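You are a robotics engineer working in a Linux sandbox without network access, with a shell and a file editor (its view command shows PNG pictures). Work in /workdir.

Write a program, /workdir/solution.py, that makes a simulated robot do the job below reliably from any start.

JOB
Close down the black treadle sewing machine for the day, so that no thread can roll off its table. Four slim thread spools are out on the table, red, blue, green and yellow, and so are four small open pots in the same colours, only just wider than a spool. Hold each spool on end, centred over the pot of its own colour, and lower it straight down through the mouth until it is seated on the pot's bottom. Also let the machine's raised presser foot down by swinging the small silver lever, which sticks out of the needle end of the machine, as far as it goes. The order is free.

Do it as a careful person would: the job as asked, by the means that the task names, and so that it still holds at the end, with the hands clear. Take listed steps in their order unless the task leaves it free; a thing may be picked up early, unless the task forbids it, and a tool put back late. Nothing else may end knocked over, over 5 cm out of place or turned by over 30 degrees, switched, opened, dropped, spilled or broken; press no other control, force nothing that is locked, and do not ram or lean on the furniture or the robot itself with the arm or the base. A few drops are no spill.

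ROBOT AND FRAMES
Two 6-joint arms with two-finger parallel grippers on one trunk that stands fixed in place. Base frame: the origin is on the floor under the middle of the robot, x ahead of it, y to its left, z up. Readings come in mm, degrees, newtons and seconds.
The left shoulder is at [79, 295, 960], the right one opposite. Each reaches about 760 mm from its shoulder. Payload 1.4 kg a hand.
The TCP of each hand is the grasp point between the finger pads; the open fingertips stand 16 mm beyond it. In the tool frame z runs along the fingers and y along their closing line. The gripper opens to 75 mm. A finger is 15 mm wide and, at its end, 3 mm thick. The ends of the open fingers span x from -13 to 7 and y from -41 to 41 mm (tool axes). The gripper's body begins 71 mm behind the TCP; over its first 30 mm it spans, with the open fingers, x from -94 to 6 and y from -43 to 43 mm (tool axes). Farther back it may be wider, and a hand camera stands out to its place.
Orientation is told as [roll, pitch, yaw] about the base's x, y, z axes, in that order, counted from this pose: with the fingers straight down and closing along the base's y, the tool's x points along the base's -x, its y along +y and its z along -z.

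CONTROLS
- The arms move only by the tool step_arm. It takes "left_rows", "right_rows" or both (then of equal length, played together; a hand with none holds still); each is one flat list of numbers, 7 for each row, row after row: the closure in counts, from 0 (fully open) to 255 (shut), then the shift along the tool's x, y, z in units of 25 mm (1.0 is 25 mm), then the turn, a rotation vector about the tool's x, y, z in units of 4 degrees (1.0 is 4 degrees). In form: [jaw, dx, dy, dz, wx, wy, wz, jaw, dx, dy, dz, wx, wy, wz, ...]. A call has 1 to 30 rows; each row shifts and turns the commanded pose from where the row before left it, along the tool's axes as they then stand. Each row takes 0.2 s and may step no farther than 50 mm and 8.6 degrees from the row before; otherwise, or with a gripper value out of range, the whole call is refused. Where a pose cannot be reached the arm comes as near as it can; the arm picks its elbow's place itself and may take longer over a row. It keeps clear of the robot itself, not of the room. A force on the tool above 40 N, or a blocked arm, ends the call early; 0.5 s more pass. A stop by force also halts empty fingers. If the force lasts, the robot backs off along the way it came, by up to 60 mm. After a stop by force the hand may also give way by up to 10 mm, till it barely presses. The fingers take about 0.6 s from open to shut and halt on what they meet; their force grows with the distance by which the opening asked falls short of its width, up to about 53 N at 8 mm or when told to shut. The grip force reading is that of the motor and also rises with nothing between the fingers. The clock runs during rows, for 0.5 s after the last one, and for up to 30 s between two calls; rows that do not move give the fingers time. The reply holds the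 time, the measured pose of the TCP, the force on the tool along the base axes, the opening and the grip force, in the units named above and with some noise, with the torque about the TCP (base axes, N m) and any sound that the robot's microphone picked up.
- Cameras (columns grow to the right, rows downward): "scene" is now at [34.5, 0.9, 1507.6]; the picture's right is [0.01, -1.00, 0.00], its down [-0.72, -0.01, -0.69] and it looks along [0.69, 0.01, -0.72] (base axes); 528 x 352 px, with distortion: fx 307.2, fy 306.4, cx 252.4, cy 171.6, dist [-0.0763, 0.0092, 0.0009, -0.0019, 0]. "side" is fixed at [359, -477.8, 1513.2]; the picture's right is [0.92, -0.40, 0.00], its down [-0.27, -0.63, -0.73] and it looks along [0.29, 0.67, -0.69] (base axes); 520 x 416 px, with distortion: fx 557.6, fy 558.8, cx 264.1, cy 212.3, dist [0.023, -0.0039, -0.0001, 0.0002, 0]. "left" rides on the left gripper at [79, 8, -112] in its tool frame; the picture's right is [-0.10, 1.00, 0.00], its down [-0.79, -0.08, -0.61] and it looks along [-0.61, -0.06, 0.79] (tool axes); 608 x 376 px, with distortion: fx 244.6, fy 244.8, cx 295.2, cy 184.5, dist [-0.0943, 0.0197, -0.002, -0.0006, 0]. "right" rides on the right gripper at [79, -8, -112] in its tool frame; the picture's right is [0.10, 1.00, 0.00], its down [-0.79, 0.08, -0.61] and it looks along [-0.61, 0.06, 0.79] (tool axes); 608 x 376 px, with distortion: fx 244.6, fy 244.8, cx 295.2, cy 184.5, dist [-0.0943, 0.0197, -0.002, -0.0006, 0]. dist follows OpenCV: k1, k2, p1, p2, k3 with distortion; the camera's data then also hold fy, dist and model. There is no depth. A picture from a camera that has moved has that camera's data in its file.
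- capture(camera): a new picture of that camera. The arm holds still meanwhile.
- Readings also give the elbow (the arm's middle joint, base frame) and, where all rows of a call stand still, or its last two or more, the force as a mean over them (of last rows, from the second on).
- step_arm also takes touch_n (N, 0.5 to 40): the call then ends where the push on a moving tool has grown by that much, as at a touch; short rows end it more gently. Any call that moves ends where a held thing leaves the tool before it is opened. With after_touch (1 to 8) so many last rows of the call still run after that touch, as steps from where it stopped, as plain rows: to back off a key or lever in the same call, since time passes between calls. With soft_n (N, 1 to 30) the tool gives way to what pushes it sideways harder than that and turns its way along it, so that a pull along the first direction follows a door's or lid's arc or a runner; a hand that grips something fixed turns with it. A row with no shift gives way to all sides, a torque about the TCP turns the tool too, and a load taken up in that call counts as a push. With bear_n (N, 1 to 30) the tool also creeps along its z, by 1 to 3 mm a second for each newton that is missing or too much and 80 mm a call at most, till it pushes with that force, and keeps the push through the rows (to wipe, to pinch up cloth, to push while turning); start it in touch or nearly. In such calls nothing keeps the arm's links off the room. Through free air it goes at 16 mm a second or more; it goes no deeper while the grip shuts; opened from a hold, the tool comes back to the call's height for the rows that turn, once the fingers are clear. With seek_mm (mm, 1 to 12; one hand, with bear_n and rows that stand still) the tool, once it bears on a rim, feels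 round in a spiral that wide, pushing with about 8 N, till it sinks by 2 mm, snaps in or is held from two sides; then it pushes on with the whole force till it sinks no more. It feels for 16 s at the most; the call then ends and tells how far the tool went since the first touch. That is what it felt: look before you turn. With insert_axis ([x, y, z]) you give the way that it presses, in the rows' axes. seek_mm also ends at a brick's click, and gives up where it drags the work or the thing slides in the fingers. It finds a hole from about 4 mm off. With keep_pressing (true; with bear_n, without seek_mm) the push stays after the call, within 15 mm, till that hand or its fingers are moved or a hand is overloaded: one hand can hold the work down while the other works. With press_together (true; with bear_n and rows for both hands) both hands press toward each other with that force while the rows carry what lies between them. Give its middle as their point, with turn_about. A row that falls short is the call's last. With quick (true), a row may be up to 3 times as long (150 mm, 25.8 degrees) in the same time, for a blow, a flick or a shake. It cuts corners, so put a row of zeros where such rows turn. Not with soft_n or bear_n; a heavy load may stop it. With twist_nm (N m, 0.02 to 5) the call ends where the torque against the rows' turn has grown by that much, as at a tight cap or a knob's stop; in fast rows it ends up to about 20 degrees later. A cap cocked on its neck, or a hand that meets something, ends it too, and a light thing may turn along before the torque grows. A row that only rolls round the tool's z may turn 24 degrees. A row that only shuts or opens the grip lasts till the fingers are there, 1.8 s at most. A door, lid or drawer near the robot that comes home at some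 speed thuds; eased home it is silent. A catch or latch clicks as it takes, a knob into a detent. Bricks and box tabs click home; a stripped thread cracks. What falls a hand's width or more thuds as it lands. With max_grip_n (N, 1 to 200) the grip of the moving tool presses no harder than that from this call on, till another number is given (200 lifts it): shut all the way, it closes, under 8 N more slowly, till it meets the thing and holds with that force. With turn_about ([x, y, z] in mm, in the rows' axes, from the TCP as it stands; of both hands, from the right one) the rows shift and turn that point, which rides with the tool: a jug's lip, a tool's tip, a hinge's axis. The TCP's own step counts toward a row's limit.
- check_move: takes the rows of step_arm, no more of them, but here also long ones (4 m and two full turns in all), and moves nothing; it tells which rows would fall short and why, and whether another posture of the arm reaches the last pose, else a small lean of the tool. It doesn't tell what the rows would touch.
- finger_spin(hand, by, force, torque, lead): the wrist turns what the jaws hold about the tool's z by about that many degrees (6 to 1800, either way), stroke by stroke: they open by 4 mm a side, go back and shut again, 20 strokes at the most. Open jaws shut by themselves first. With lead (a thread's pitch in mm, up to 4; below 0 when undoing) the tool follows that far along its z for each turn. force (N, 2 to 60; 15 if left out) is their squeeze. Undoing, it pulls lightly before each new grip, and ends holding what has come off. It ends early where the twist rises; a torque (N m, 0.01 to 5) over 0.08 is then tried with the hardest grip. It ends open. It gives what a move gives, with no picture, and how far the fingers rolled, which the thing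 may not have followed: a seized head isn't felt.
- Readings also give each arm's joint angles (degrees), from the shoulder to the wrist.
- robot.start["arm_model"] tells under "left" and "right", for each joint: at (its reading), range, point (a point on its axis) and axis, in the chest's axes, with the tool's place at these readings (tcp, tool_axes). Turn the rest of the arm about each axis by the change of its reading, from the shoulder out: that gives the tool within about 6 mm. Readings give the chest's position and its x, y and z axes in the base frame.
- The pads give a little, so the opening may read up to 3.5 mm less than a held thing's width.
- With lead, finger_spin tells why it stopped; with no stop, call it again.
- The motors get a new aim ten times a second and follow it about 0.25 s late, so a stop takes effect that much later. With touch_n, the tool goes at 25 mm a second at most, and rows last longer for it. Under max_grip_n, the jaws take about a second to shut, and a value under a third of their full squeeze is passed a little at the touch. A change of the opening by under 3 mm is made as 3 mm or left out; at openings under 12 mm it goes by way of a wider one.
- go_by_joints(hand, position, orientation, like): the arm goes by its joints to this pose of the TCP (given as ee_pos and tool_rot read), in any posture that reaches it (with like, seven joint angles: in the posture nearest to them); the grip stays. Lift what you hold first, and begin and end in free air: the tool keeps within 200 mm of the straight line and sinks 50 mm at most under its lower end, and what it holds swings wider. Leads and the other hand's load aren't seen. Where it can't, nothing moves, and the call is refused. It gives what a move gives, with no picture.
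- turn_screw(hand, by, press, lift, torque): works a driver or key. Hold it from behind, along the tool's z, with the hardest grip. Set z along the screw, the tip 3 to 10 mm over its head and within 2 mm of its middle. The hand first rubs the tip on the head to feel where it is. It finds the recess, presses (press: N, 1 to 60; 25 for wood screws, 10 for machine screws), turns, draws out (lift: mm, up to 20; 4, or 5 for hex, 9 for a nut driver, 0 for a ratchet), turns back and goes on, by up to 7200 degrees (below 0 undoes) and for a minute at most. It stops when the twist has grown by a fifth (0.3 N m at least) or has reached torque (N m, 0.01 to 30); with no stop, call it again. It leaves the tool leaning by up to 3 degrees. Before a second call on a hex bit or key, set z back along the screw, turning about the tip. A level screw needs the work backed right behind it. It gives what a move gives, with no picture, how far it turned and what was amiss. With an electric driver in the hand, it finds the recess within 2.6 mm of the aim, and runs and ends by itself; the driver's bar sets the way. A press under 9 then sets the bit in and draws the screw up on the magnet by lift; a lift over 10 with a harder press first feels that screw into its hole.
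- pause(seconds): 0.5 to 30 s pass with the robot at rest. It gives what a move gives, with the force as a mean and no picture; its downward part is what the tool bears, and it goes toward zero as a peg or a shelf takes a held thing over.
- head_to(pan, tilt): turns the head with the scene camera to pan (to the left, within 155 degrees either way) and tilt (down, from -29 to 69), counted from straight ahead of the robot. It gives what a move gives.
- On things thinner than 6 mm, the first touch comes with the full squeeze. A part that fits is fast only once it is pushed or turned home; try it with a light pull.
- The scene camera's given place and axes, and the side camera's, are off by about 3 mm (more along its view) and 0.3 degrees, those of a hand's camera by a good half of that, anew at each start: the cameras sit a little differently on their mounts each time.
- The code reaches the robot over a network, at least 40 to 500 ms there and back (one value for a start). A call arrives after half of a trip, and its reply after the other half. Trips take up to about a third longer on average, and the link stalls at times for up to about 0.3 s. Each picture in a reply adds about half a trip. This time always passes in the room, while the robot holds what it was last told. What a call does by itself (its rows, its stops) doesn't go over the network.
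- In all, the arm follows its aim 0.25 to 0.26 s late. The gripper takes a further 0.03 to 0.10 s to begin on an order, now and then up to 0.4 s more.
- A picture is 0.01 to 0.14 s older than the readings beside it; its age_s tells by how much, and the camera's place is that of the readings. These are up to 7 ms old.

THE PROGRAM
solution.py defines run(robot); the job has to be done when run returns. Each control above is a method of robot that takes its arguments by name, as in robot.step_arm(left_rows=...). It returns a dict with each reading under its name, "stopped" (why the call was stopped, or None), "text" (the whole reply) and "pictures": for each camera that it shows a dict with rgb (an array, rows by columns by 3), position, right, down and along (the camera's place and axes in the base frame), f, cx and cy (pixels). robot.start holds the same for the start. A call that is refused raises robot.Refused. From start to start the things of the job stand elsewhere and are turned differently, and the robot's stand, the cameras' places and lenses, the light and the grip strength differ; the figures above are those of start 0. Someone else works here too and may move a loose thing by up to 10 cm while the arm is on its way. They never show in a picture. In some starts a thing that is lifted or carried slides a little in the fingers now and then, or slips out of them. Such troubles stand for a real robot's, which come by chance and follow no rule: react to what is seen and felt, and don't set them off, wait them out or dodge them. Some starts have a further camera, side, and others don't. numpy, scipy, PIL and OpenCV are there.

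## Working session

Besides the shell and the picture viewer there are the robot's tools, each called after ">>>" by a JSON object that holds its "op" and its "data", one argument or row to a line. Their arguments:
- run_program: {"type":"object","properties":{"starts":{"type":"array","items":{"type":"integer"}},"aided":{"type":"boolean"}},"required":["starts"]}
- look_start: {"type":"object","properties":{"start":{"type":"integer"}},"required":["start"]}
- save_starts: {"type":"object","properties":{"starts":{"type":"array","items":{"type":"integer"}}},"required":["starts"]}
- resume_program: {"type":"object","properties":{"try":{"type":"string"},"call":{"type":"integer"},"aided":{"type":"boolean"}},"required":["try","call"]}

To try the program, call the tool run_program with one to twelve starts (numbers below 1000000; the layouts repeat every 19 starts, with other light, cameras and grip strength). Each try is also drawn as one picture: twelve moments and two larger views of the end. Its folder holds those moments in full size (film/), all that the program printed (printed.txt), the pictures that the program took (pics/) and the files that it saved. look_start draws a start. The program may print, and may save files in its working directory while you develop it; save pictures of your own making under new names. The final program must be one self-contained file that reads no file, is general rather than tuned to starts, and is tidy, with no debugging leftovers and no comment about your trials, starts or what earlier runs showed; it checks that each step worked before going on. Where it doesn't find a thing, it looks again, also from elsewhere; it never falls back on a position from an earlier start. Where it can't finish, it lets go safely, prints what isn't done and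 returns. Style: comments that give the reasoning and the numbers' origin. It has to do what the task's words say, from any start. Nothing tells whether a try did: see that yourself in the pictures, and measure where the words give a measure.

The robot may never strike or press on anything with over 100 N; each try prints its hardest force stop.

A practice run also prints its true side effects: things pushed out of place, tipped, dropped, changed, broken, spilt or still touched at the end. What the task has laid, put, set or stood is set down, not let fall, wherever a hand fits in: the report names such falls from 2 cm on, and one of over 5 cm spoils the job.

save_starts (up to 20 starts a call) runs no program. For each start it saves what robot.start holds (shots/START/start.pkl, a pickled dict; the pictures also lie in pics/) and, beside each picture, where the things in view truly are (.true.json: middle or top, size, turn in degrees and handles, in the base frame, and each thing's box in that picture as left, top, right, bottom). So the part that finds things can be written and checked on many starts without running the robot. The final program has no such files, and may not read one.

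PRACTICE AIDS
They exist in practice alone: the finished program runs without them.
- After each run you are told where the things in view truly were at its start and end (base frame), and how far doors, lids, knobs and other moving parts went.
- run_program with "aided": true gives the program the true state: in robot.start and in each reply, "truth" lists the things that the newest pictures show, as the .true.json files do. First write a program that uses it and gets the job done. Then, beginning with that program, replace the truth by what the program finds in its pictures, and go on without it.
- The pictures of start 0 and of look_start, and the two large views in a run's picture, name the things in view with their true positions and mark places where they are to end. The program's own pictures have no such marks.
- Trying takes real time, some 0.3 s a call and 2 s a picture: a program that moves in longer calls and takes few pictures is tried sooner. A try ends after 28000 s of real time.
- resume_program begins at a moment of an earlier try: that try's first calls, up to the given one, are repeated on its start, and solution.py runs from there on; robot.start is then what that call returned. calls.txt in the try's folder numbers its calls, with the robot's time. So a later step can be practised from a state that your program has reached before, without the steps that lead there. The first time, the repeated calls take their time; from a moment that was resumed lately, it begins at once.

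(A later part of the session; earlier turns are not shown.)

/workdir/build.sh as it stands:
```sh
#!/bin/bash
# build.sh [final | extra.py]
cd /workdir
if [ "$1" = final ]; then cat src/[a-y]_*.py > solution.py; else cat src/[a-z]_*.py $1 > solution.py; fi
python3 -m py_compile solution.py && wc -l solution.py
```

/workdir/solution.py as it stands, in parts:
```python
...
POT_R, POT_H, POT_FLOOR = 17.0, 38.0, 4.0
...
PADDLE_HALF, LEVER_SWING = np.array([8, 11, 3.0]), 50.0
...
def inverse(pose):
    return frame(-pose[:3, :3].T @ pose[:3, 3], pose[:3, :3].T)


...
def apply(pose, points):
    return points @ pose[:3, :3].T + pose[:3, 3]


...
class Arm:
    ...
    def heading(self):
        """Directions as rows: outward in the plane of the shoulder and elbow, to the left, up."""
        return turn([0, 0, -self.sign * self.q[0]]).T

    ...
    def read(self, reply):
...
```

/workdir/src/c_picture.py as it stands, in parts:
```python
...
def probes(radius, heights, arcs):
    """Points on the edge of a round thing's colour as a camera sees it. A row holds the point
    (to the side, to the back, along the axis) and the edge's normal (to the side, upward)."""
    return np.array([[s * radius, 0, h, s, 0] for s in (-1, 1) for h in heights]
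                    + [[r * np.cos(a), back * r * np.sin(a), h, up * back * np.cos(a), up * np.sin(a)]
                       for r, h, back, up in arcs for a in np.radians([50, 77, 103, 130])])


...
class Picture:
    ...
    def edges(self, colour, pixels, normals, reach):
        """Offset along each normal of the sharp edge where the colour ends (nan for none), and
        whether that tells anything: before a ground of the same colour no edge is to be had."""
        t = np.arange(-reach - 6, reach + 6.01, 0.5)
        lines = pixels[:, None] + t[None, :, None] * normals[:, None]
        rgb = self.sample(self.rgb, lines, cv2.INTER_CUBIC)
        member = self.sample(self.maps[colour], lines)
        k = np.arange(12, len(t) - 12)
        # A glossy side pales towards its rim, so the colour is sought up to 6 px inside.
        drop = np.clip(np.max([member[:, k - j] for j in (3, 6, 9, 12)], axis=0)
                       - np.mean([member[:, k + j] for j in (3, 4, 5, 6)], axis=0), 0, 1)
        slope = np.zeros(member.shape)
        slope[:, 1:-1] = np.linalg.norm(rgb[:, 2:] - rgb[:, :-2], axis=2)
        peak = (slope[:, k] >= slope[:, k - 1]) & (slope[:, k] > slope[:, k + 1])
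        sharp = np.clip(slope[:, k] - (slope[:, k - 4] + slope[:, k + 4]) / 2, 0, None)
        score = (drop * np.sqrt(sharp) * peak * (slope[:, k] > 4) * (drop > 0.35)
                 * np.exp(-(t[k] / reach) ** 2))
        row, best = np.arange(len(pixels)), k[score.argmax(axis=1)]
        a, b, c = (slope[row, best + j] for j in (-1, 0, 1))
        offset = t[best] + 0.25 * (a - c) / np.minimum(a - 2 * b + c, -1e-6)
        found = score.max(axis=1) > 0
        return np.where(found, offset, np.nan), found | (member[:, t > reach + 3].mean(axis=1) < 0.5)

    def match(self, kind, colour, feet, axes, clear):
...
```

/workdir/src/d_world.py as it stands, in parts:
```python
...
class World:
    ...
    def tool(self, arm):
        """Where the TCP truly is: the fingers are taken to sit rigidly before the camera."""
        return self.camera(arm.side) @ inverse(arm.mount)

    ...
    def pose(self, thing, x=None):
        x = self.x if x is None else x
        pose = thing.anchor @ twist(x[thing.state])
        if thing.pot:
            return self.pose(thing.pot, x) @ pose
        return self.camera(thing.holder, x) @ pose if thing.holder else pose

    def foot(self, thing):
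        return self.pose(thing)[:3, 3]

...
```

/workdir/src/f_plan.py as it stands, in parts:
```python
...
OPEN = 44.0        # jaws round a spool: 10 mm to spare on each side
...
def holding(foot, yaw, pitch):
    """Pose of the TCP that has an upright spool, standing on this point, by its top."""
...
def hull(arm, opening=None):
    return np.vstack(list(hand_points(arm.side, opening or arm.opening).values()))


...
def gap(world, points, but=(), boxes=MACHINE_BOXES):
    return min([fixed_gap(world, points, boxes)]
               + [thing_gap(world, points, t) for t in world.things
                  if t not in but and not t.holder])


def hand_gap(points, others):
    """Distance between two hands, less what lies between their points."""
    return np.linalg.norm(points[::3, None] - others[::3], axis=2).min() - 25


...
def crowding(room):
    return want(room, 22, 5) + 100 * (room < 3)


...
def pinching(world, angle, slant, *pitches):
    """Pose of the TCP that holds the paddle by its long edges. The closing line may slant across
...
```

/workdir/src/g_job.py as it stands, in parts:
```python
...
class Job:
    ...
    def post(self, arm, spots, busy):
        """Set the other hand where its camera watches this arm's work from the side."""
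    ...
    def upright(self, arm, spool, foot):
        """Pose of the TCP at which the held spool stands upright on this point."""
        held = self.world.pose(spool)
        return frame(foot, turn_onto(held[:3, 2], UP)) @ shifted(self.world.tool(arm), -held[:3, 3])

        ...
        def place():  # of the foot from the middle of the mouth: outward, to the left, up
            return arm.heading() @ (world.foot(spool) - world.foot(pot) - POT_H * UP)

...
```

```bash
cd /workdir && cat src/f_plan.py
```

```text
# ---------------------------------------------------------------------------- planning
OPEN = 44.0        # jaws round a spool: 10 mm to spare on each side
GRIP_DEPTH = 18.0  # a seated spool stands 22 mm out of its pot; the fingers take 18 of them
LEVER_OPEN = 29.0  # jaws round the lever's paddle; wider ones would meet the tension knob
LEAN = 7.0         # as a spool enters its pot, so that the near edge of its foot leads the way
# Ways out of a place, and backwards into it, as steps (so far back, at least so high).
DETOURS = ([], [(0, 900)], [(50, 900)], [(0, 900), (100, 940)], [(60, 0), (160, 960)],
           [(0, 900), (150, 960), (200, 1080)])
PITCHES = (30, 35, 40, 45, 50, 55, 60, 64)  # raised fingers reach farther, but lower the camera


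def holding(foot, yaw, pitch):
    """Pose of the TCP that has an upright spool, standing on this point, by its top."""
    axes = hand_axes(yaw, pitch)
    ahead = unit(axes[:, 2] * [1, 1, 0])
    # The pads touch the spool along a line, which is longest near their lowest corner.
    corner = foot + (SPOOL_H - GRIP_DEPTH) * UP + ahead * np.interp(pitch, (30, 60), (1, 4))
    return frame(corner - axes @ [7, 0, 16], axes)


def bearing(start, end):
    return np.degrees(np.arctan2(end[1] - start[1], end[0] - start[0]))


def hull(arm, opening=None):
    return np.vstack(list(hand_points(arm.side, opening or arm.opening).values()))


def column_gap(points, foot, radius, height):
    """Least distance of points from an upright cylinder; negative inside it."""
    out = np.linalg.norm(points[:, :2] - foot[:2], axis=1) - radius
    up = points[:, 2] - foot[2] - height
    return np.where((out > 0) & (up > 0), np.hypot(out, up), np.maximum(out, up)).min()


def thing_gap(world, points, thing):
    size = (SPOOL_R, SPOOL_H) if thing.kind == "spool" else (POT_R, POT_H)
    return column_gap(points, world.foot(thing), *size)


def fixed_gap(world, points, boxes=MACHINE_BOXES):
    """Least distance of points from the table, the machine and the jar."""
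    local = apply(inverse(world.pose(world.machine)), points)[:, None]
    beyond = np.maximum(boxes[:, 0] - local, local - boxes[:, 1])
    gaps = [points[:, 2].min() - TABLE,
            (np.linalg.norm(beyond.clip(0), axis=2) + beyond.max(axis=2).clip(None, 0)).min()]
    if world.jar is not None:
        gaps.append(column_gap(points, world.jar, JAR_R, JAR_H))
    return min(gaps)


def gap(world, points, but=(), boxes=MACHINE_BOXES):
    return min([fixed_gap(world, points, boxes)]
               + [thing_gap(world, points, t) for t in world.things
                  if t not in but and not t.holder])


def hand_gap(points, others):
    """Distance between two hands, less what lies between their points."""
    return np.linalg.norm(points[::3, None] - others[::3], axis=2).min() - 25


def sight_line(pose, arm, foot):
    return np.linspace(apply(pose, LENS[arm.side]), foot + 12 * UP, 16)[:-2]


def want(value, enough, scale):
    """Cost of falling short."""
    return (np.clip(enough - value, 0, None) / scale) ** 2


def stances(world, arm, thing, grips=None):
    """The ways to hold a spool at this spool's or pot's place, as (pitch, yaw, cost, and the
    further cost that comes from each other spool, each pot, and each pot once it is filled).
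    The grips are poses of the TCP, by pitch, for a spool on the origin and a yaw of zero."""
    grips = grips or {pitch: holding(np.zeros(3), 0, pitch) for pitch in PITCHES}
    foot, body, found = world.foot(thing), hull(arm, OPEN), []
    others = [(t, False, world.foot(t), *((SPOOL_R, SPOOL_H) if t.kind == "spool"
                                         else (POT_R, POT_H)))
              for t in world.things if not t.holder]
    others += [(t, True, world.foot(t), SPOOL_R, SPOOL_H + POT_FLOOR)
               for t in world.things if t.kind == "pot"]
    for pitch, aside in itertools.product(grips, range(-48, 49, 6)):
        pose = frame(foot, turn([0, 0, bearing(arm.base, foot) + aside])) @ grips[pitch]
        slack = min(arm.slack(world.joints_for(arm, shifted(pose, h * UP))) for h in (0, 65))
        if slack < 1:
            continue
        points, line = apply(pose, body), sight_line(pose, arm, foot)
        room = fixed_gap(world, np.vstack([points, points + 45 * UP, points + 90 * UP]))
        cost = pitch / 10 + abs(aside) / 30 + want(slack, 13, 3) + crowding(room - 3)
        extra = {(t, filled): crowding(column_gap(points, *shape))
                 + min(2, want(column_gap(line, *shape), 12, 12))
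                 for t, filled, *shape in others if t is not thing}
        found.append((pitch, bearing(arm.base, foot) + aside, cost, extra))
    return found


def crowding(room):
    return want(room, 22, 5) + 100 * (room < 3)


def cheapest(world, options, colour, filled):
    """For each pitch the best of the stances, as (cost, yaw), once these colours are done."""
    best = {}
    for pitch, yaw, cost, extra in options:
        for (other, as_filled), more in extra.items():
            if other.kind == "spool":
                cost += more * (other.colour not in filled and other.colour != colour)
            else:
                cost += more * (not as_filled or other.colour in filled)
        best[pitch] = min(best.get(pitch, (np.inf,)), (cost, yaw))
    return best


def plan(world, colours, arms):
    """Choose the order in which the hands have most room, and return its first step:
    (colour, arm, pitch, yaw at the spool, yaw at the pot). The pitch stays the same from the
    table to the pot, so that the spool stays upright."""
    options = {(t, arm): stances(world, arm, t) for c in colours
               for t in (world.spools[c], world.pots[c]) for arm in arms}
    done = frozenset(c for c in COLOURS if world.spools[c].pot)

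    @functools.cache
    def step(colour, filled):
        ways = [(1000, None)]
        for arm in arms:
            take, put = (cheapest(world, options[t, arm], colour, filled)
                         for t in (world.spools[colour], world.pots[colour]))
            ways += [(take[p][0] + put[p][0], (colour, arm, p, take[p][1], put[p][1]))
                     for p in take if p in put]
        return min(ways, key=lambda way: way[0])

    order = min(itertools.permutations(colours), key=lambda order: sum(
        step(c, done | frozenset(order[:k]))[0] * (1 - 0.01 * k) for k, c in enumerate(order)))
    cost, first = step(order[0], done)
    if cost > 100:
        raise Trouble(f"no hand has the reach and the room for the {order[0]} spool and pot")
    return first


def lookout(world, arm, spots, busy):
    """Pose from which this hand's camera watches the spots across the view of the other hand,
    which works at the poses `busy`. A single camera tells distance poorly."""
    other = arm.partner
    work = np.vstack([apply(shifted(p, h * UP), hull(other, OPEN)) for p in busy for h in (0, 90)])
    body, middle, ways = hull(arm, 75), np.mean(spots, axis=0), []
    for away, aside, pitch, height in itertools.product(
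            (280, 330, 390, 460), range(-45, 46, 15), (30, 45), (170, 230)):
        yaw = bearing(arm.base, middle) + aside
        axes = hand_axes(yaw, pitch)
        lens = middle - away * unit(axes[:, 2] * [1, 1, 0]) + height * UP
        pose = frame(lens - axes @ LENS[arm.side], axes)
        if arm.slack(world.joints_for(arm, pose)) < 6:
            continue
        points = apply(pose, body)
        across = min(abs(np.cross(axes[:, 1], p[:3, 1])[2]) for p in busy)
        cost = (away / 100 + height / 150 + want(across, 1, 0.3)
                + crowding((gap(world, points) - 15) / 2) + crowding((hand_gap(points, work) - 40) / 3))
        for spot in spots:
            line = sight_line(pose, arm, spot)
            near = [t for t in world.things if np.linalg.norm((world.foot(t) - spot)[:2]) < 10]
            cost += min(3, want(gap(world, line + 10 * UP, near), 15, 8))
        ways.append((cost, pose))
    cost, pose = min(ways, key=lambda way: way[0], default=(np.inf, None))
    return pose if cost < 100 else None


def paddle(world, angle):
    """Pose of the paddle's middle when the lever is swung down by this angle."""
    return world.pose(world.machine) @ frame(PIVOT, turn([angle, 0, 0])) @ frame(PADDLE)


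def pinching(world, angle, slant, *pitches):
    """Pose of the TCP that holds the paddle by its long edges. The closing line may slant across
    the paddle, which lets the hand come from the side. About that line the paddle pivots between
    the pads, from the first pitch, with the foot raised, to the last, with it down."""
    middle = paddle(world, angle)
    pitch = np.interp(angle, (0, LEVER_SWING), (pitches[-1], pitches[0]))
    axes = middle[:3, :3] @ turn([0, slant, 0]) @ hand_axes(90, pitch)
    # The pads end 13 mm beyond the TCP, and a slant sets the paddle's far edge 4 mm back.
    return frame(apply(middle, np.array([-1, -3, 0])) - 4 * axes[:, 2], axes)


def drawn_back(pose, distance=70):
    """Back and up in the plane of the pads, which lifts the camera over the pots."""
    return pose @ frame(distance * np.array([-0.6, 0, -0.8]))


def lever_stance(world, arms):
    """The arm, and the slant and pitches, with the most reach and room for swinging the lever."""
    def cost(arm, pose):
        poses = [drawn_back(pose, distance) for distance in (0, 35, 70)]
        slack = min(arm.slack(world.joints_for(arm, p)) for p in poses)
        if slack < 0:
            return np.inf
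        points = np.vstack([apply(p, hull(arm, LEVER_OPEN)) for p in poses])
        return (crowding(min(thing_gap(world, points, t) for t in world.things))
                + want(fixed_gap(world, points, MACHINE_BOXES[:-1]), 5, 1.5)
                + want(points[:, 2].min(), TABLE + 14, 4) + want(slack, 16, 6))

    pitches, ways = np.arange(-10, 90, 3), [(100, None, None)]
    pivoting = ((pitches[:, None] - pitches) / 35) ** 2  # the pads' friction resists it
    for arm, slant in itertools.product(arms, range(-48, 25, 4)):
        raised, down = ([cost(arm, pinching(world, angle, slant, p)) for p in pitches]
                        for angle in (LEVER_SWING, 0))
        costs = np.add.outer(raised, down) + pivoting + (slant / 30) ** 2
        best = np.unravel_index(costs.argmin(), costs.shape)
        ways.append((costs[best], arm, (slant, *pitches[list(best)])))
    _, arm, stance = min(ways, key=lambda way: way[0])
    if arm is None:
        raise Trouble("no hand has the reach and the room for the lever")
    return arm, stance


def eased(rows):
    """Shares of a way that start and end softly, for the soft joints would swing."""
    return (1 - np.cos(np.linspace(0, np.pi, int(1.6 * rows) + 3)[1:])) / 2


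def joint_line(arm, start, end, pace):
    """Joint angles from start to end, at most `pace` mm or so a row."""
    change = untwist(inverse(arm.fk(start)) @ arm.fk(end))
    rows = max(np.linalg.norm(change[:3]) / pace, abs(end - start).max() * 7 / pace)
    return list(start + eased(rows)[:, None] * (end - start))


def straight_line(world, arm, goal, pace):
    """Joint angles that take the TCP to a pose near by along a straight line."""
    here = world.tool(arm)
    shift, spin = goal[:3, 3] - here[:3, 3], untwist(inverse(here) @ goal)[3:]
    rows = max(np.linalg.norm(shift), 5 * np.linalg.norm(spin)) / pace
    return [world.joints_for(arm, frame(here[:3, 3] + t * shift, here[:3, :3] @ turn(t * spin)))
            for t in eased(rows)]


def route(world, arm, goal):
    """Joint angles that take the hand, and what it holds, to a pose: straight if that leaves
    room, else by way of places that are higher and nearer to the shoulder."""
    other = arm.partner
    body, beside, pace = hull(arm), apply(world.tool(other), hull(other)), 25
    for spool in world.spools.values():
        if spool.holder == arm.side:
            in_hand = inverse(world.tool(arm)) @ world.pose(spool)
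            body, pace = np.vstack([body, apply(in_hand, SHAPES["spool"])]), 14

    def room(q):
        points = apply(world.tool_at(arm, q), body)
        return min(gap(world, points), hand_gap(points, beside))

    def aloft(pose, back, height):
        ahead = unit(pose[:3, 2] * [1, 1, 0])
        return shifted(pose, max(0, height - pose[2, 3]) * UP - back * ahead)

    def margin(q):  # near either end, the hand need have no more room than it has there
        tcp = world.tool_at(arm, q)[:3, 3]
        return room(q) - min(30, *(there + 0.2 * np.linalg.norm(tcp - end) for end, there in ends))

    here, ways = world.tool(arm), []
    ends = [(here[:3, 3], room(arm.q)), (goal[:3, 3], room(world.joints_for(arm, goal)))]
    for up, down in sorted(itertools.product(DETOURS, repeat=2), key=lambda w: len(w[0] + w[1])):
        poses = [aloft(here, *s) for s in up] + [aloft(goal, *s) for s in down[::-1]] + [goal]
        knots = [arm.q] + [world.joints_for(arm, p) for p in poses]
        if min(arm.slack(q) for q in knots[1:]) > -3:
            path = sum((joint_line(arm, a, b, pace) for a, b in zip(knots, knots[1:])), [])
            ways.append((min(map(margin, path)), path))
            if ways[-1][0] > -2:
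                return path
    _, path = max(ways, key=lambda way: way[0], default=(None, None))
    if path is None or min(map(room, path)) < min(5, *(there - 1 for _, there in ends)):
        raise Trouble(f"the {arm.side} hand has no free way")
    return path
```

```bash
cd /workdir && cat src/g_job.py
```

```text
# ---------------------------------------------------------------------------- the job
GRIP_N = 22  # holds a spool from swinging and does it no harm
CARRY = POT_H + 24  # a spool's foot at this height clears the spools that stand in their pots
PARKED = {"left": frame([250, 480, 1050], hand_axes(20, 30)),  # out of the head's view
          "right": frame([300, -330, 1000], hand_axes(0, 45))}
HEAD_VIEWS = ((0, 50), (-18, 46), (18, 54), (0, 62))


class Job:
    def __init__(self, robot):
        self.robot = robot
        left, right = Arm(robot, "left"), Arm(robot, "right")
        left.partner, right.partner = right, left
        self.arms = {"left": left, "right": right}
        self.world = World(robot, self.arms)
        self.eyes = []  # the cameras that watch the present step
        self.lever = LEVER_SWING  # as it was last felt
        self.foot_down = False
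        self.tries = dict.fromkeys(COLOURS, 0)
        self.in_order = False  # whether the last step left the hands free and everything known

    # ---- moving
    def load(self, arm):
        return next((s for s in self.world.spools.values() if s.holder == arm.side), None)

    def follow(self, arm, path, **options):
        stopped = arm.follow(path, **options)
        self.world.follow_arms()
        spool = self.load(arm)
        if spool and arm.opening < 15:
            spool.lose()
            raise Trouble(f"the {spool.name} has slipped out of the fingers")
        if stopped:
            raise Trouble(f"the {arm.side} arm was {stopped}")

    def travel(self, arm, goal):
        with contextlib.suppress(self.robot.Refused):  # only mends the rows' slight drift
            arm.go(arm.fk(arm.command))
        self.follow(arm, route(self.world, arm, goal))

    def slide(self, arm, goal, pace=8, **options):
        path = straight_line(self.world, arm, goal, pace)
        if arm.slack(path[-1]) < -4:
            raise Trouble(f"the {arm.side} arm is at the end of its reach")
        self.follow(arm, path, **options)

    def rise(self, arm, height):
        goal = shifted(self.world.tool(arm), height * UP)
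        self.follow(arm, straight_line(self.world, arm, goal, 8))

    def settle(self, arm, goal, tolerance, watch, legs=6):
        """Move the TCP to a goal, which every look revises."""
        for _ in range(legs):
            self.slide(arm, goal())
            watch()
            miss = (goal() - self.world.tool(arm))[:3, 3]
            if np.hypot(*miss[:2]) < tolerance and abs(miss[2]) < tolerance:
                return
        raise Trouble(f"the {arm.side} hand stays {np.linalg.norm(miss):.1f} mm off its aim")

    def park(self, arm):
        if not self.world.machine.known:
            arm.go(PARKED[arm.side])  # the hands begin well above the table
        elif np.linalg.norm((self.world.tool(arm) - PARKED[arm.side])[:3, 3]) > 40:
            self.travel(arm, PARKED[arm.side])

    # ---- looking
    def watch(self, things, names=None):
        """Look with the cameras; each of the things has to be seen by one of them."""
        def unseen():
            seen = set().union(*(self.world.look(name)[0] for name in names or self.eyes))
            return [thing for thing in things if thing not in seen]

        if unseen():
            self.world.look("scene")  # the head may show where it has gone
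            for thing in unseen():
                raise Trouble(f"the {thing.name} is not seen where it was")

    def view(self, arm, spots):
        """Look at these spots with a hand's camera, from some way off. Returns whether it could."""
        pose = lookout(self.world, arm, spots, [self.world.tool(arm.partner)])
        if pose is not None:
            self.travel(arm, pose)
            self.world.look(arm.side)
        return pose is not None

    def survey(self):
        """Find the machine and the loose things with the head, turning it if need be."""
        world = self.world
        for colour, spool in world.spools.items():
            if spool.known and not spool.pot:  # a mistaken place must not outlast its trouble
                spool.lose()
                world.pots[colour].lose()
        for pan, tilt in HEAD_VIEWS:
            self.arms["left"].hear(self.robot.head_to(pan=pan, tilt=tilt))
            if not world.machine.known:
                world.capture("scene")
                pose = find_machine(world)
                if pose is None:
                    continue
                world.place(world.machine, pose, [9, 9, 0, 0, 0, 2.5])
            for thing in world.look("scene")[1] - {world.machine}:
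                if not thing.pot:
                    thing.lose()
            if world.jar is None:
                world.jar = find_jar(world)
            find_things(world)
            world.look("scene")
            if len(world.things) == 8 and world.jar is not None:
                return
        if not world.machine.known:
            raise Trouble("the sewing machine is not to be seen")
        self.arms["left"].hear(self.robot.head_to(pan=HEAD_VIEWS[0][0], tilt=HEAD_VIEWS[0][1]))
        for arm in self.arms.values():
            if len(world.things) < 8:
                self.search(arm)

    def search(self, arm):
        """Look for what is missing with a hand's camera. A spool may be in its pot already."""
        world = self.world
        lost = [s for s in world.spools.values() if not s.known and world.pots[s.colour].known]
        spots = [world.foot(world.pots[s.colour]) for s in lost]
        if not self.view(arm, spots or [apply(world.pose(world.machine), BARE_TABLE.mean(axis=0))]):
            return
        for spool in lost:
            self.confirm_seated(spool, [arm.side])
        find_things(world)
        world.look(arm.side)
        self.park(arm)

    def confirm_seated(self, spool, names):
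        """Do these cameras show the spool standing on its pot's bottom? If not, it is lost."""
        world = self.world
        world.seat(spool)
        seen = set().union(*(world.look(name)[0] for name in names))
        if not ({spool, spool.pot} <= seen and abs(world.foot(spool)[2] - TABLE - POT_FLOOR) < 3):
            spool.lose()
        return spool.known

    def post(self, arm, spots, busy):
        """Set the other hand where its camera watches this arm's work from the side."""
        world, other = self.world, arm.partner
        pose = lookout(world, other, spots, busy)
        self.eyes = [arm.side, "scene" if pose is None else other.side]
        if pose is None:
            return self.park(other)
        if hand_gap(apply(pose, hull(other)), apply(world.tool(arm), hull(arm))) < 60:
            self.park(arm)
        self.travel(other, pose)
        world.look(other.side)

    # ---- the spools
    def take(self, arm, spool, yaw, pitch):
        world, planned = self.world, self.world.foot(spool)

        def over(height, back=0):
            pose = holding(world.foot(spool), yaw, pitch)
            return shifted(pose, height * UP - back * unit(pose[:3, 2] * [1, 1, 0]))

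        def watch(names=None):
            self.watch([spool], names)
            if np.linalg.norm(world.foot(spool) - planned) > 20:
                raise Trouble(f"the {spool.name} has been moved")
            if gap(world, apply(over(0), hull(arm, OPEN)), [spool]) < 1:
                raise Trouble(f"there is no room round the {spool.name}")

        arm.grip(OPEN)
        self.travel(arm, over(100, 70))
        watch([arm.side])
        # This look has shown the arm's errors, which change what it can reach.
        _, _, pitch, yaw, _ = plan(world, [spool.colour], [arm])
        self.travel(arm, over(55, 10))
        watch()
        self.settle(arm, lambda: over(GRIP_DEPTH + 10), 4.5, lambda: watch([arm.side]))
        self.settle(arm, lambda: over(0), 2.5, watch)
        arm.grip(0, GRIP_N)
        # The pads give up to 3.5 mm, and the spool is 23 to 25 mm across.
        if not 17 < arm.opening < 28:
            raise Trouble(f"the fingers shut to {arm.opening:.0f} mm on the {spool.name}")
        world.attach(spool, arm.side)
        world.loosen(spool, [0.7, 2.5, 0.7, 2, 1, 0])  # the closing pads centre it
        self.rise(arm, CARRY)
        self.watch([spool])

    def upright(self, arm, spool, foot):
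        """Pose of the TCP at which the held spool stands upright on this point."""
        held = self.world.pose(spool)
        return frame(foot, turn_onto(held[:3, 2], UP)) @ shifted(self.world.tool(arm), -held[:3, 3])

    def enter(self, arm, spool, pot, watch):
        """Bring the held spool's foot through the pot's mouth. The arm scatters as much as the
        spool has play, so the spool leans a little: its near edge dips in first, and is drawn
        against the near wall, which centres it. Only the aim across that way has to be exact."""
        world = self.world

        def place():  # of the foot from the middle of the mouth: outward, to the left, up
            return arm.heading() @ (world.foot(spool) - world.foot(pot) - POT_H * UP)

        def leaning(at):
            foot = world.foot(pot) + POT_H * UP + at @ arm.heading()
            lean = frame(foot, turn(-LEAN * arm.heading()[1]))
            return lean @ shifted(self.upright(arm, spool, foot), -foot)

        def nudge(way):
            goal = arm.nudged(apply(inverse(world.tool(arm)), world.foot(spool)), way)
            self.follow(arm, joint_line(arm, arm.q, goal, 3.5), free=False)

        def steer(outward, upward):
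            nudge(([outward, 0, upward] - place()) * [1, 0, 1])

        for aside in (0, 0, 0.6, -0.6, 0, 1.2, -1.2, 0):  # the estimate may be off by this much
            start = np.array([4, aside, 7])
            self.slide(arm, leaning(start), pace=6)
            for _ in range(5):
                watch()
                miss = start - place()
                if (abs(miss) > [3.5, 3, 5]).any() or abs(world.pose(spool)[:3, 2] @ arm.heading()[1]) > 0.05:
                    self.slide(arm, leaning(start), pace=6)
                elif abs(miss[1]) > 0.45:
                    nudge(miss * [0, 1, 0])
                else:
                    break
            else:
                watch()
            if abs(start - place())[1] > 1.2:
                continue
            steer(3, -3.5)  # the soft arm bears on the rim with 1 N or so
            steer(-4.5, -4)
            steer(place()[0] - 2, -9)
            world.loosen(pot, 3 * World.STANDING)
            watch()
            if -4.5 < place()[2] < -2.5:  # the far edge may only just hang on the rim
                nudge([-4, 0, -5])
                world.loosen(pot, 2 * World.STANDING)
                watch()
            if place()[2] < -4.5:
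                return
            self.rise(arm, 8 - place()[2])
            world.loosen(pot, World.STANDING)
        raise Trouble(f"the {spool.name} does not go into its pot")

    def put(self, arm, spool, pot):
        world, planned = self.world, self.world.foot(pot)

        def watch():
            self.watch([spool, pot])
            if np.linalg.norm(world.foot(pot) - planned) > 30:
                raise Trouble(f"the {pot.name} has been moved")
            if gap(world, apply(self.upright(arm, spool, world.foot(pot)), hull(arm, OPEN)), [pot]) < 0:
                raise Trouble(f"there is no room round the {pot.name}")

        grip = self.upright(arm, spool, np.zeros(3))
        grip = twist([0, 0, 0, 0, 0, -bearing([0, 0], grip[:3, 2])]) @ grip
        filled = {c for c in COLOURS if world.spools[c].pot}
        cost, yaw = cheapest(world, stances(world, arm, pot, {0: grip}), spool.colour,
                             filled).get(0, (np.inf, None))
        if cost > 100:
            raise Trouble(f"the {arm.side} hand has no reach or room at the {pot.name}")
        self.travel(arm, frame(planned + CARRY * UP, turn([0, 0, yaw])) @ grip)
        watch()
        self.enter(arm, spool, pot, watch)
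        # Aiming 4 mm below the floor seats the spool for sure, with under 2 N.
        for height in (POT_FLOOR + 15, POT_FLOOR - 4, POT_FLOOR - 8):
            self.slide(arm, self.upright(arm, spool, world.foot(pot) + height * UP), 4, free=False)
            world.loosen(pot, 1.5 * World.STANDING)
            watch()
            if world.foot(spool)[2] < TABLE + POT_FLOOR + 1:
                return
        # If the spool has slid up in the fingers, they meet the rim just before it is down.
        if world.foot(spool)[2] > TABLE + POT_FLOOR + 10:
            raise Trouble(f"the {spool.name} does not go down to the pot's bottom")

    def set_down(self, arm, spool):
        """Stand the held spool on a free spot of the table near by."""
        world, below = self.world, self.world.foot(spool) * [1, 1, 0] + TABLE * UP

        def cost(foot):
            pose = self.upright(arm, spool, foot)
            room = gap(world, np.vstack([apply(pose, hull(arm, OPEN)), foot + 35 * UP])) - SPOOL_R
            return (np.linalg.norm(foot - below) / 50 + crowding(room)
                    + want(arm.slack(world.joints_for(arm, pose)), 13, 2))

        spots = world.grid(below, 180, 15)[:, :3, 3]
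        foot = min(spots[world.on_table(spots, 30)], key=cost, default=below)
        self.travel(arm, self.upright(arm, spool, foot + CARRY * UP))
        for height in (15, -4):
            self.watch([], [arm.side])
            self.slide(arm, self.upright(arm, spool, foot + height * UP), 5, free=False)
        arm.grip(OPEN)
        world.place(spool, frame(np.r_[world.foot(spool)[:2], TABLE]), 3 * World.STANDING)

    def store_next(self, colours):
        world = self.world
        colour, arm, pitch, take_yaw, put_yaw = plan(world, colours, list(self.arms.values()))
        self.tries[colour] += 1
        spool, pot = world.spools[colour], world.pots[colour]
        spots = [world.foot(spool), world.foot(pot)]
        self.post(arm, spots, [holding(spots[0], take_yaw, pitch), holding(spots[1], put_yaw, pitch)])
        self.take(arm, spool, take_yaw, pitch)
        try:
            self.put(arm, spool, pot)
        except Trouble as trouble:
            print(trouble)
            if spool.holder:
                self.rise(arm, TABLE + CARRY - world.foot(spool)[2])
                self.watch([spool, pot], {*self.eyes, "scene"})
                self.put(arm, spool, pot)
        arm.grip(OPEN)
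        spool.lose()
        self.rise(arm, max(10, TABLE + SPOOL_H + 35 - world.tool(arm)[2, 3]))
        if not self.confirm_seated(spool, self.eyes):
            raise Trouble(f"the {spool.name} is not seated in its pot")

    def store_spools(self):
        world = self.world
        while colours := [c for c in COLOURS if not world.spools[c].pot and self.tries[c] < 4]:
            found = [c for c in colours if world.spools[c].known and world.pots[c].known]
            if not found:
                self.tries[colours[0]] += 1
                raise Trouble(f"the {colours[0]} spool or pot is not to be found")
            self.store_next(found)

    # ---- the lever
    def grip_lever(self, arm, stance):
        """Take the paddle. If the pads miss its far edge, they shut too far; then go deeper."""
        def goal(deeper, back=0):
            return drawn_back(pinching(self.world, self.lever, *stance) @ frame(deeper * UP), back)

        width = 2 * PADDLE_HALF @ abs(turn([0, stance[0], 0])[0])
        self.settle(arm, lambda: goal(0, 25), 3.5, lambda: self.watch([self.world.machine]))
        for deeper in (0, 3, 6):
            arm.grip(LEVER_OPEN)
            with contextlib.suppress(Trouble):  # a finger may brush the machine; the width tells
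                self.settle(arm, lambda: goal(deeper), 2, lambda: self.watch([]), legs=3)
            arm.grip(0, 28)
            if width - 1.2 < arm.opening < width + 5:
                return
        raise Trouble(f"the fingers shut to {arm.opening:.0f} mm on the lever")

    def swing_lever(self, arm, stance):
        """Swing the held paddle up in strokes, pulling harder wherever it stalls, till it is at
        the place of its stop and a firm pull takes it no farther. It clicks just before that."""
        world = self.world

        def stroke(aim, pull):
            along = unit((paddle(world, aim - 1) - paddle(world, aim))[:3, 3])
            q = world.joints_for(arm, pinching(world, aim, *stance) @ offset)
            # The pull is eased off within the call: a stalled arm would else end as blocked, go
            # slack and drag the lever back. Nor will the hand jump as it opens.
            taut, easy = arm.straining(q, pull * along), arm.straining(q, 1.2 * along)
            shares = eased(3)[:, None]
            arm.send([*(arm.command + shares * (taut - arm.command)), taut, taut,
                      *(taut + shares * (easy - taut))])
            self.watch([])
            if arm.opening < 7:
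                raise Trouble("the lever has slipped out of the fingers")
            self.lever = min(np.arange(-15, LEVER_SWING + 15, 0.5), key=lambda angle: np.linalg.norm(
                (pinching(world, angle, *stance) @ offset - world.tool(arm))[:3, 3]))

        self.watch([])
        offset = frame((inverse(pinching(world, self.lever, *stance)) @ world.tool(arm))[:3, 3])
        pull, arm.sounds = 3.5, ""
        while pull < 25:
            before = self.lever
            stroke(before - np.clip(before + 5, 5, 14), pull)
            firm = pull > (6 if "click" in arm.sounds else 11)
            if firm and self.lever < 7 and before - self.lever < 1.5:
                return
            pull += 1.5 * (before - self.lever < 8)
        raise Trouble(f"the lever sticks {self.lever:.0f} degrees before its stop")

    def lower_foot(self):
        world = self.world
        arm, _ = lever_stance(world, self.arms.values())
        self.park(arm.partner)
        self.eyes = [arm.side]
        arm.grip(LEVER_OPEN)
        # Close to the lever the camera sees too little to tell the arm's errors from scratch.
        self.view(arm, [apply(world.pose(world.machine), np.array([BED_X[0], BED_Y[0], 0]))])
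        _, stance = lever_stance(world, [arm])
        self.lever = np.clip(self.lever, 0, LEVER_SWING)
        self.travel(arm, drawn_back(pinching(world, self.lever, *stance)))
        try:
            self.grip_lever(arm, stance)
            self.swing_lever(arm, stance)
            self.foot_down = True
        finally:
            arm.grip(LEVER_OPEN - 3)
            self.follow(arm, straight_line(world, arm, drawn_back(world.tool(arm)), 6), free=False)

    # ---- the whole
    def clear_hands(self):
        """Set down what is held, and take both hands up and out of the way."""
        world = self.world
        for arm in self.arms.values():
            if self.load(arm):
                self.rise(arm, max(0, TABLE + CARRY - world.foot(self.load(arm))[2]))
                self.set_down(arm, self.load(arm))
            arm.grip(max(OPEN, arm.opening))
            if world.tool(arm)[2, 3] < TABLE + 100:
                self.rise(arm, TABLE + 105 - world.tool(arm)[2, 3])
        for arm in sorted(self.arms.values(), key=lambda arm: world.tool(arm)[2, 3]):
            self.park(arm)

    def persist(self, step, attempts):
        """Try a step; after any trouble, clear the hands and look at everything afresh."""
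        for _ in range(attempts):
            try:
                if not self.in_order:
                    self.clear_hands()
                    self.survey()
                self.in_order = False
                step()
                self.in_order = True
                return
            except (Trouble, self.robot.Refused) as trouble:
                print(trouble)

    def finish(self):
        self.clear_hands()
        self.survey()

    def run(self):
        self.persist(self.store_spools, 8)
        self.persist(self.lower_foot, 3)
        self.persist(self.finish, 2)
        for colour, spool in self.world.spools.items():
            if not (spool.pot and spool.known):
                print(f"Not done: the {colour} spool is not seen in its pot.")
        if not self.foot_down:
            print("Not done: the presser foot is not down.")


def run(robot):
    Job(robot).run()
```

```bash
cd /workdir && cat src/z_dev.py; cat mock.py | head -120
```

```text
# ======== dev only
import pickle, traceback, time as _time
np.set_printoptions(precision=1, suppress=True, linewidth=250)
_LOG = []; _WALL = {}; _T0 = _time.time()
_TR = None
def note(*a):
    global _TR
    if _TR is None: _TR = open(globals().get('TRACE', 'trace.txt'), 'w')
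    print(*a, file=_TR, flush=True)
def _strip(r):
    r = dict(r)
    if r.get('pictures'): r['pictures'] = {k: {**v, 'rgb': cv2.imencode('.png', np.asarray(v['rgb'], np.uint8))[1]} for k, v in r['pictures'].items()}
    return r
class Spy:
    def __init__(self, robot):
        self.robot, self.start, self.Refused, self.n, self.truth = robot, robot.start, robot.Refused, 0, []
        _LOG.append(('start', {}, _strip(robot.start)))
    def __getattr__(self, name):
        def call(**kw):
            self.n += 1; w0 = _time.time()
            try: r = getattr(self.robot, name)(**kw)
            except self.Refused as e:
                _LOG.append((name, kw, str(e))); note(self.n, name, 'REFUSED', e); raise
            _LOG.append((name, kw, _strip(r))); _WALL.setdefault(name, []).append(_time.time() - w0)
            if r.get('truth'): self.truth = r['truth']
            if name != 'capture':
                lv = [t['now'] for t in self.truth if 'lever' in t['name'] and t['now'] < 49.5]
                side = kw.get('hand') or ('left' if 'left_rows' in kw else 'right')
                extra = {k: v for k, v in kw.items() if 'rows' not in k and k not in ('hand', 'position', 'orientation', 'like')}
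                snd = [l for l in r.get('text', '').split('\n') if 'sound' in l.lower() or 'heard' in l.lower()]
                note(self.n, name[:4], side[0].upper(), len(kw.get(side + '_rows', [])) // 7, extra or '', 't%.0f' % r['time'], r[side + '_ee_pos'], 'F', r.get(side + '_mean force') or r[side + '_wrist_force'], 'w', r[side + '_grip_width'], r[side + '_finger_force'], (r['stopped'] or '')[:90], *snd, *(['lever', lv[0], 'est', JOB.lever] if lv else []))
            return r
        return call
def short(t): return 'M' if t.kind == 'machine' else t.colour[0] + t.kind[0]
def overlay(w):
    p = w.picture; S = 2
    im = cv2.resize(np.asarray(p.data['rgb'], np.uint8), None, fx=S, fy=S, interpolation=cv2.INTER_CUBIC)
    views = w.clear_views(w.x)
    for t in w.things + [w.machine] * (w.machine.anchor is not None):
        for colour, pts, nr, px in w.contours(t, w.seen_from(t), views[t]):
            off = p.edges(colour, px, nr, 2)[0]
            for q, o in zip(px, off): cv2.circle(im, tuple(((q + .5) * S - .5).round().astype(int).tolist()), 1, (255, 255, 255) if abs(o) < 1.5 else (255, 0, 255), -1)
    for arm in w.arms.values():
        if arm.side != w.name:
            for q in p.project(apply(inverse(w.camera(w.name)) @ w.tool(arm), hull(arm))): cv2.circle(im, tuple(((q + .5) * S - .5).round().astype(int).tolist()), 1, (0, 255, 255), -1)
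    return im
_fit, _recheck = World.fit, World.recheck
def _dfit(self, things, x, reaches):
    r = _fit(self, things, x, reaches)
    if len(reaches) == 5: self.counts = r[2]
    return r
def _drecheck(self, thing, *a):
    r = _recheck(self, thing, *a)
    if r: self.moved.append(thing)
    return r
World.fit, World.recheck = _dfit, _drecheck
_look = World.look
def _dlook(self, name):
    t0 = _time.process_time(); before = self.camera(name) if name != 'scene' else None
    self.moved = []
    seen, missing = _look(self, name)
    o = [self.robot.n, 'LOOK', name, ' '.join('%s%s%d/%d' % (short(t), '' if t in seen else '!' if t in missing else '?', *c) for t, c in self.counts.items())]
    if self.moved: o += ['MOVED', [short(t) for t in self.moved]]
    if before is not None: o += ['dcam', untwist(inverse(before) @ self.camera(name)).round(1)]
    for c in COLOURS:
        s, p = self.spools[c], self.pots[c]
        if s.holder and p.anchor is not None:
            f = lambda x: self.pose(s, x)[:3, 3] - self.pose(p, x)[:3, 3]
            B = self.arms[s.holder].heading(); d = B @ f(self.x) - POT_H * UP
            o += ['| rel', d, 'tilt', np.degrees(B[:2] @ self.pose(s)[:3, 2]), 'inhand', apply(inverse(self.tool(self.arms[s.holder])) @ self.pose(s), SPOOL_H * UP)]
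    note(*o, '%.1fs' % (_time.process_time() - t0))
    if globals().get('OVER'): OVER(self)
    return seen, missing
World.look = _dlook
def _wrap(name):
    f = getattr(Job, name)
    def g(self, *a, **k):
        note('==', name, *[getattr(x, 'name', None) or getattr(x, 'side', None) or (round(x, 1) if isinstance(x, float) else x) for x in a if not isinstance(x, np.ndarray) and not callable(x)])
        try: return f(self, *a, **k)
        except Trouble as e: note('TROUBLE in', name, e); raise
        finally:
            if name in ('survey', 'put'): note('   est', *['%s%s' % (short(t), self.world.foot(t)) for t in self.world.things], 'M', self.world.machine.anchor is not None and self.world.foot(self.world.machine), 'jar', self.world.jar)
    setattr(Job, name, g)
for _n in ('survey', 'search', 'take', 'put', 'enter', 'clear_hands', 'lower_foot', 'grip_lever', 'swing_lever', 'set_down', 'stand_up', 'confirm_seated'):
    if hasattr(Job, _n): _wrap(_n)
def run(robot):
    global JOB
    JOB = Job(Spy(robot))
    try: (globals().get('EXPERIMENT') or Job.run)(JOB)
    except Exception as e: note(traceback.format_exc()); print('EXC', repr(e))
    finally:
        note('WALL', round(_time.time() - _T0), 'cpu', round(_time.process_time()), {k: (len(v), round(sum(v))) for k, v in _WALL.items()})
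        if not globals().get('REPLAY'): pickle.dump(_LOG, open('log.pkl', 'wb'))
_follow = Arm.follow
def _dfollow(self, path, **k):
    q0, c0 = self.q.copy(), self.command.copy()
    r = _follow(self, path, **k)
    if globals().get('JOINTS'):
        f = lambda v: ' '.join('%6.2f' % x for x in v)
        note('      want', f(path[-1] - q0), '| got', f(self.q - q0), '| cmd-q', f(self.command - self.q), '| miss', (self.fk(self.q) - self.fk(path[-1]))[:3, 3])
    return r
Arm.follow = _dfollow
# crude mock: perfect arms, perfect sight; only to catch Python errors and route failures
from t5 import *
import lib
class Rb:
    class Refused(Exception): pass
    def head_to(s,**k): return {}
def make(i):
    rb=Rb(); rb.start=tr.start(i); job=Job(rb); w0=setup(i); w=job.world
    job.sim=0
    def send(self,aims,**o):
        job.sim+=0.2*len(aims)+0.6
        self.command=aims[-1]; self.q=aims[-1]-self.lead.mean(0)
        if o.get('max_grip_n'): self.opening=15.5 if w.tool(self)[2,3]>828 else 23.
        elif self.jaw<255: self.opening=75*(1-self.jaw/255)
        if self.opening==15.5:
            self.sounds='click'
            if job.lever<1: self.q=self.stop
            self.stop=self.q
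    def go(self,pose): self.q=self.ik(pose); self.command=self.q+self.lead.mean(0); job.sim+=1
    Arm.send,Arm.go,Arm.hear=send,go,lambda s,r:r
    def look(self,name): job.sim+=0.4; self.name=name; return set(self.things)|{self.machine},set()
    World.look=look; World.capture=lambda s,n:None
    lib.find_machine=lambda w:w0.pose(w0.machine); lib.find_jar=lambda w:w0.jar
    def ft(w):
        for c in COLOURS:
            for a,b in((w.spools[c],w0.spools[c]),(w.pots[c],w0.pots[c])):
                if a.anchor is None: w.place(a,w0.pose(b),w.STANDING)
    lib.find_things=ft
    return job
if __name__=='__main__':
  for i in map(int,sys.argv[1:]):
    job=make(i); t0=time.time(); job.run(); print(i,'sim',round(job.sim),job.tries,job.lever,'%.0fs'%(time.time()-t0))
  job=make(i); job.clear_hands(); job.survey(); w=job.world
  c,arm,p,y,_=plan(w,['blue'],list(job.arms.values())); job.eyes=[arm.side]; job.take(arm,w.spools[c],y,p); f=w.foot(w.spools[c]); job.clear_hands(); print('set down',f,w.foot(w.spools[c]))
  w.spools[c].lose(); [job.search(a) for a in job.arms.values()]; print('search ok')
```

```bash
cd /workdir && cp -r src src_bak5 && ./build.sh final && awk 'length>100 {print FILENAME": "FNR": "length": "$0}' src/[a-y]_*.py; python3 -m pyflakes solution.py 2>&1 | head; python3 - <<'E'
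import re,ast
s=open('/workdir/solution.py').read()
t=ast.parse(s)
names=set()
for n in ast.walk(t):
    if isinstance(n,(ast.FunctionDef,ast.ClassDef)): names.add(n.name)
    if isinstance(n,ast.Assign):
        for x in n.targets:
            for y in ast.walk(x):
                if isinstance(y,ast.Name) and y.id.isupper(): names.add(y.id)
                if isinstance(y,ast.Attribute): names.add(y.attr)
for n in sorted(names):
    c=len(re.findall(r'\b'+n+r'\b',s))
    if c<2: print('once',n)
E
```

```text
1669 solution.py
src/c_picture.py: 18: 102:                     + [[r * np.cos(a), back * r * np.sin(a), h, up * back * np.cos(a), up * np.sin(a)]
src/c_picture.py: 136: 101:         return np.where(found, offset, np.nan), found | (member[:, t > reach + 3].mean(axis=1) < 0.5)
src/d_world.py: 200: 102:         if thing.kind == "pot" and self.name != "scene" and eye[2] - POT_H > 0.2 * np.hypot(*eye[:2]):
src/d_world.py: 243: 106:                 shared = np.column_stack([0.25 * normals, shape * (4 if thing.holder == self.name else 1),
src/d_world.py: 345: 101:         missing = {t for t, (good, sought) in counts.items() if sought >= 25 and good < 0.3 * sought}
src/f_plan.py: 160: 104:                 + crowding((gap(world, points) - 15) / 2) + crowding((hand_gap(points, work) - 40) / 3))
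src/g_job.py: 219: 110:                 if (abs(miss) > [3.5, 3, 5]).any() or abs(world.pose(spool)[:3, 2] @ arm.heading()[1]) > 0.05:
src/g_job.py: 251: 104:             if gap(world, apply(self.upright(arm, spool, world.foot(pot)), hull(arm, OPEN)), [pot]) < 0:
src/g_job.py: 300: 102:         self.post(arm, spots, [holding(spots[0], take_yaw, pitch), holding(spots[1], put_yaw, pitch)])
src/g_job.py: 359: 101:             self.lever = min(np.arange(-15, LEVER_SWING + 15, 0.5), key=lambda angle: np.linalg.norm(
python3.13: No module named pyflakes
```

```bash
cd /workdir && python3 - <<'E'
def rep(f,a,b):
    s=open(f).read(); assert s.count(a)==1,(f,a); open(f,'w').write(s.replace(a,b))
rep('src/c_picture.py','''    return np.array([[s * radius, 0, h, s, 0] for s in (-1, 1) for h in heights]
                    + [[r * np.cos(a), back * r * np.sin(a), h, up * back * np.cos(a), up * np.sin(a)]
                       for r, h, back, up in arcs for a in np.radians([50, 77, 103, 130])])
''','''    sides = [[s * radius, 0, h, s, 0] for s in (-1, 1) for h in heights]
    ends = [[r * np.cos(a), back * r * np.sin(a), h, up * back * np.cos(a), up * np.sin(a)]
            for r, h, back, up in arcs for a in np.radians([50, 77, 103, 130])]
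    return np.array(sides + ends)
''')
rep('src/c_picture.py','''        found = score.max(axis=1) > 0
        return np.where(found, offset, np.nan), found | (member[:, t > reach + 3].mean(axis=1) < 0.5)
''','''        found, ground = score.max(axis=1) > 0, member[:, t > reach + 3].mean(axis=1)
        return np.where(found, offset, np.nan), found | (ground < 0.5)
''')
rep('src/d_world.py','''        if thing.kind == "pot" and self.name != "scene" and eye[2] - POT_H > 0.2 * np.hypot(*eye[:2]):
''','''        looks_in = self.name != "scene" and eye[2] - POT_H > 0.2 * np.hypot(*eye[:2])
        if thing.kind == "pot" and looks_in:
''')
rep('src/d_world.py','''                shared = np.column_stack([0.25 * normals, shape * (4 if thing.holder == self.name else 1),
                                          0.003 * by_pose[:, :3] @ inverse(pose)[:3, 3]])
''','''                shape *= 4 if thing.holder == self.name else 1
                shared = np.column_stack([0.25 * normals, shape,
                                          0.003 * by_pose[:, :3] @ inverse(pose)[:3, 3]])
''')
rep('src/d_world.py','''        missing = {t for t, (good, sought) in counts.items() if sought >= 25 and good < 0.3 * sought}
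''','''        missing = {t for t, (good, sought) in counts.items()
                   if sought >= 25 and good < 0.3 * sought}
''')
rep('src/f_plan.py','''                + crowding((gap(world, points) - 15) / 2) + crowding((hand_gap(points, work) - 40) / 3))
''','''                + crowding((gap(world, points) - 15) / 2)
                + crowding((hand_gap(points, work) - 40) / 3))
''')
rep('src/g_job.py','''                miss = start - place()
                if (abs(miss) > [3.5, 3, 5]).any() or abs(world.pose(spool)[:3, 2] @ arm.heading()[1]) > 0.05:
''','''                miss, askew = start - place(), world.pose(spool)[:3, 2] @ arm.heading()[1]
                if (abs(miss) > [3.5, 3, 5]).any() or abs(askew) > 0.05:
''')
rep('src/g_job.py','''            if gap(world, apply(self.upright(arm, spool, world.foot(pot)), hull(arm, OPEN)), [pot]) < 0:
''','''            hand = apply(self.upright(arm, spool, world.foot(pot)), hull(arm, OPEN))
            if gap(world, hand, [pot]) < 0:
''')
rep('src/g_job.py','''        self.post(arm, spots, [holding(spots[0], take_yaw, pitch), holding(spots[1], put_yaw, pitch)])
''','''        busy = [holding(spot, yaw, pitch) for spot, yaw in zip(spots, (take_yaw, put_yaw))]
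        self.post(arm, spots, busy)
''')
rep('src/g_job.py','''            self.lever = min(np.arange(-15, LEVER_SWING + 15, 0.5), key=lambda angle: np.linalg.norm(
                (pinching(world, angle, *stance) @ offset - world.tool(arm))[:3, 3]))
''','''            self.lever = min(np.arange(-15, LEVER_SWING + 15, 0.5), key=distance)
''')
rep('src/g_job.py','''        def stroke(aim, pull):
''','''        def distance(angle):  # of the hand from where it holds the lever at this angle
            miss = pinching(world, angle, *stance) @ offset - world.tool(arm)
            return np.linalg.norm(miss[:3, 3])

        def stroke(aim, pull):
''')
E
./build.sh final && awk 'length>100' solution.py | wc -l && OMP_NUM_THREADS=1 python3 mock.py 0 10; cat lib.py | head
```

```text
1679 solution.py
0
0 sim 370 {'red': 1, 'blue': 1, 'green': 1, 'yellow': 1} -12.0 8s
10 sim 380 {'red': 1, 'blue': 1, 'green': 1, 'yellow': 1} -15.0 9s
set down [581.   2. 822.] [581. -28. 760.]
search ok
import glob,os
PARTS=sorted(glob.glob('/workdir/src/[a-y]_*.py'))
exec(compile(''.join(open(f).read() for f in PARTS),'all','exec'))
import tr,time,vis
from mont import mont
np.set_printoptions(precision=1,suppress=True,linewidth=200)
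```

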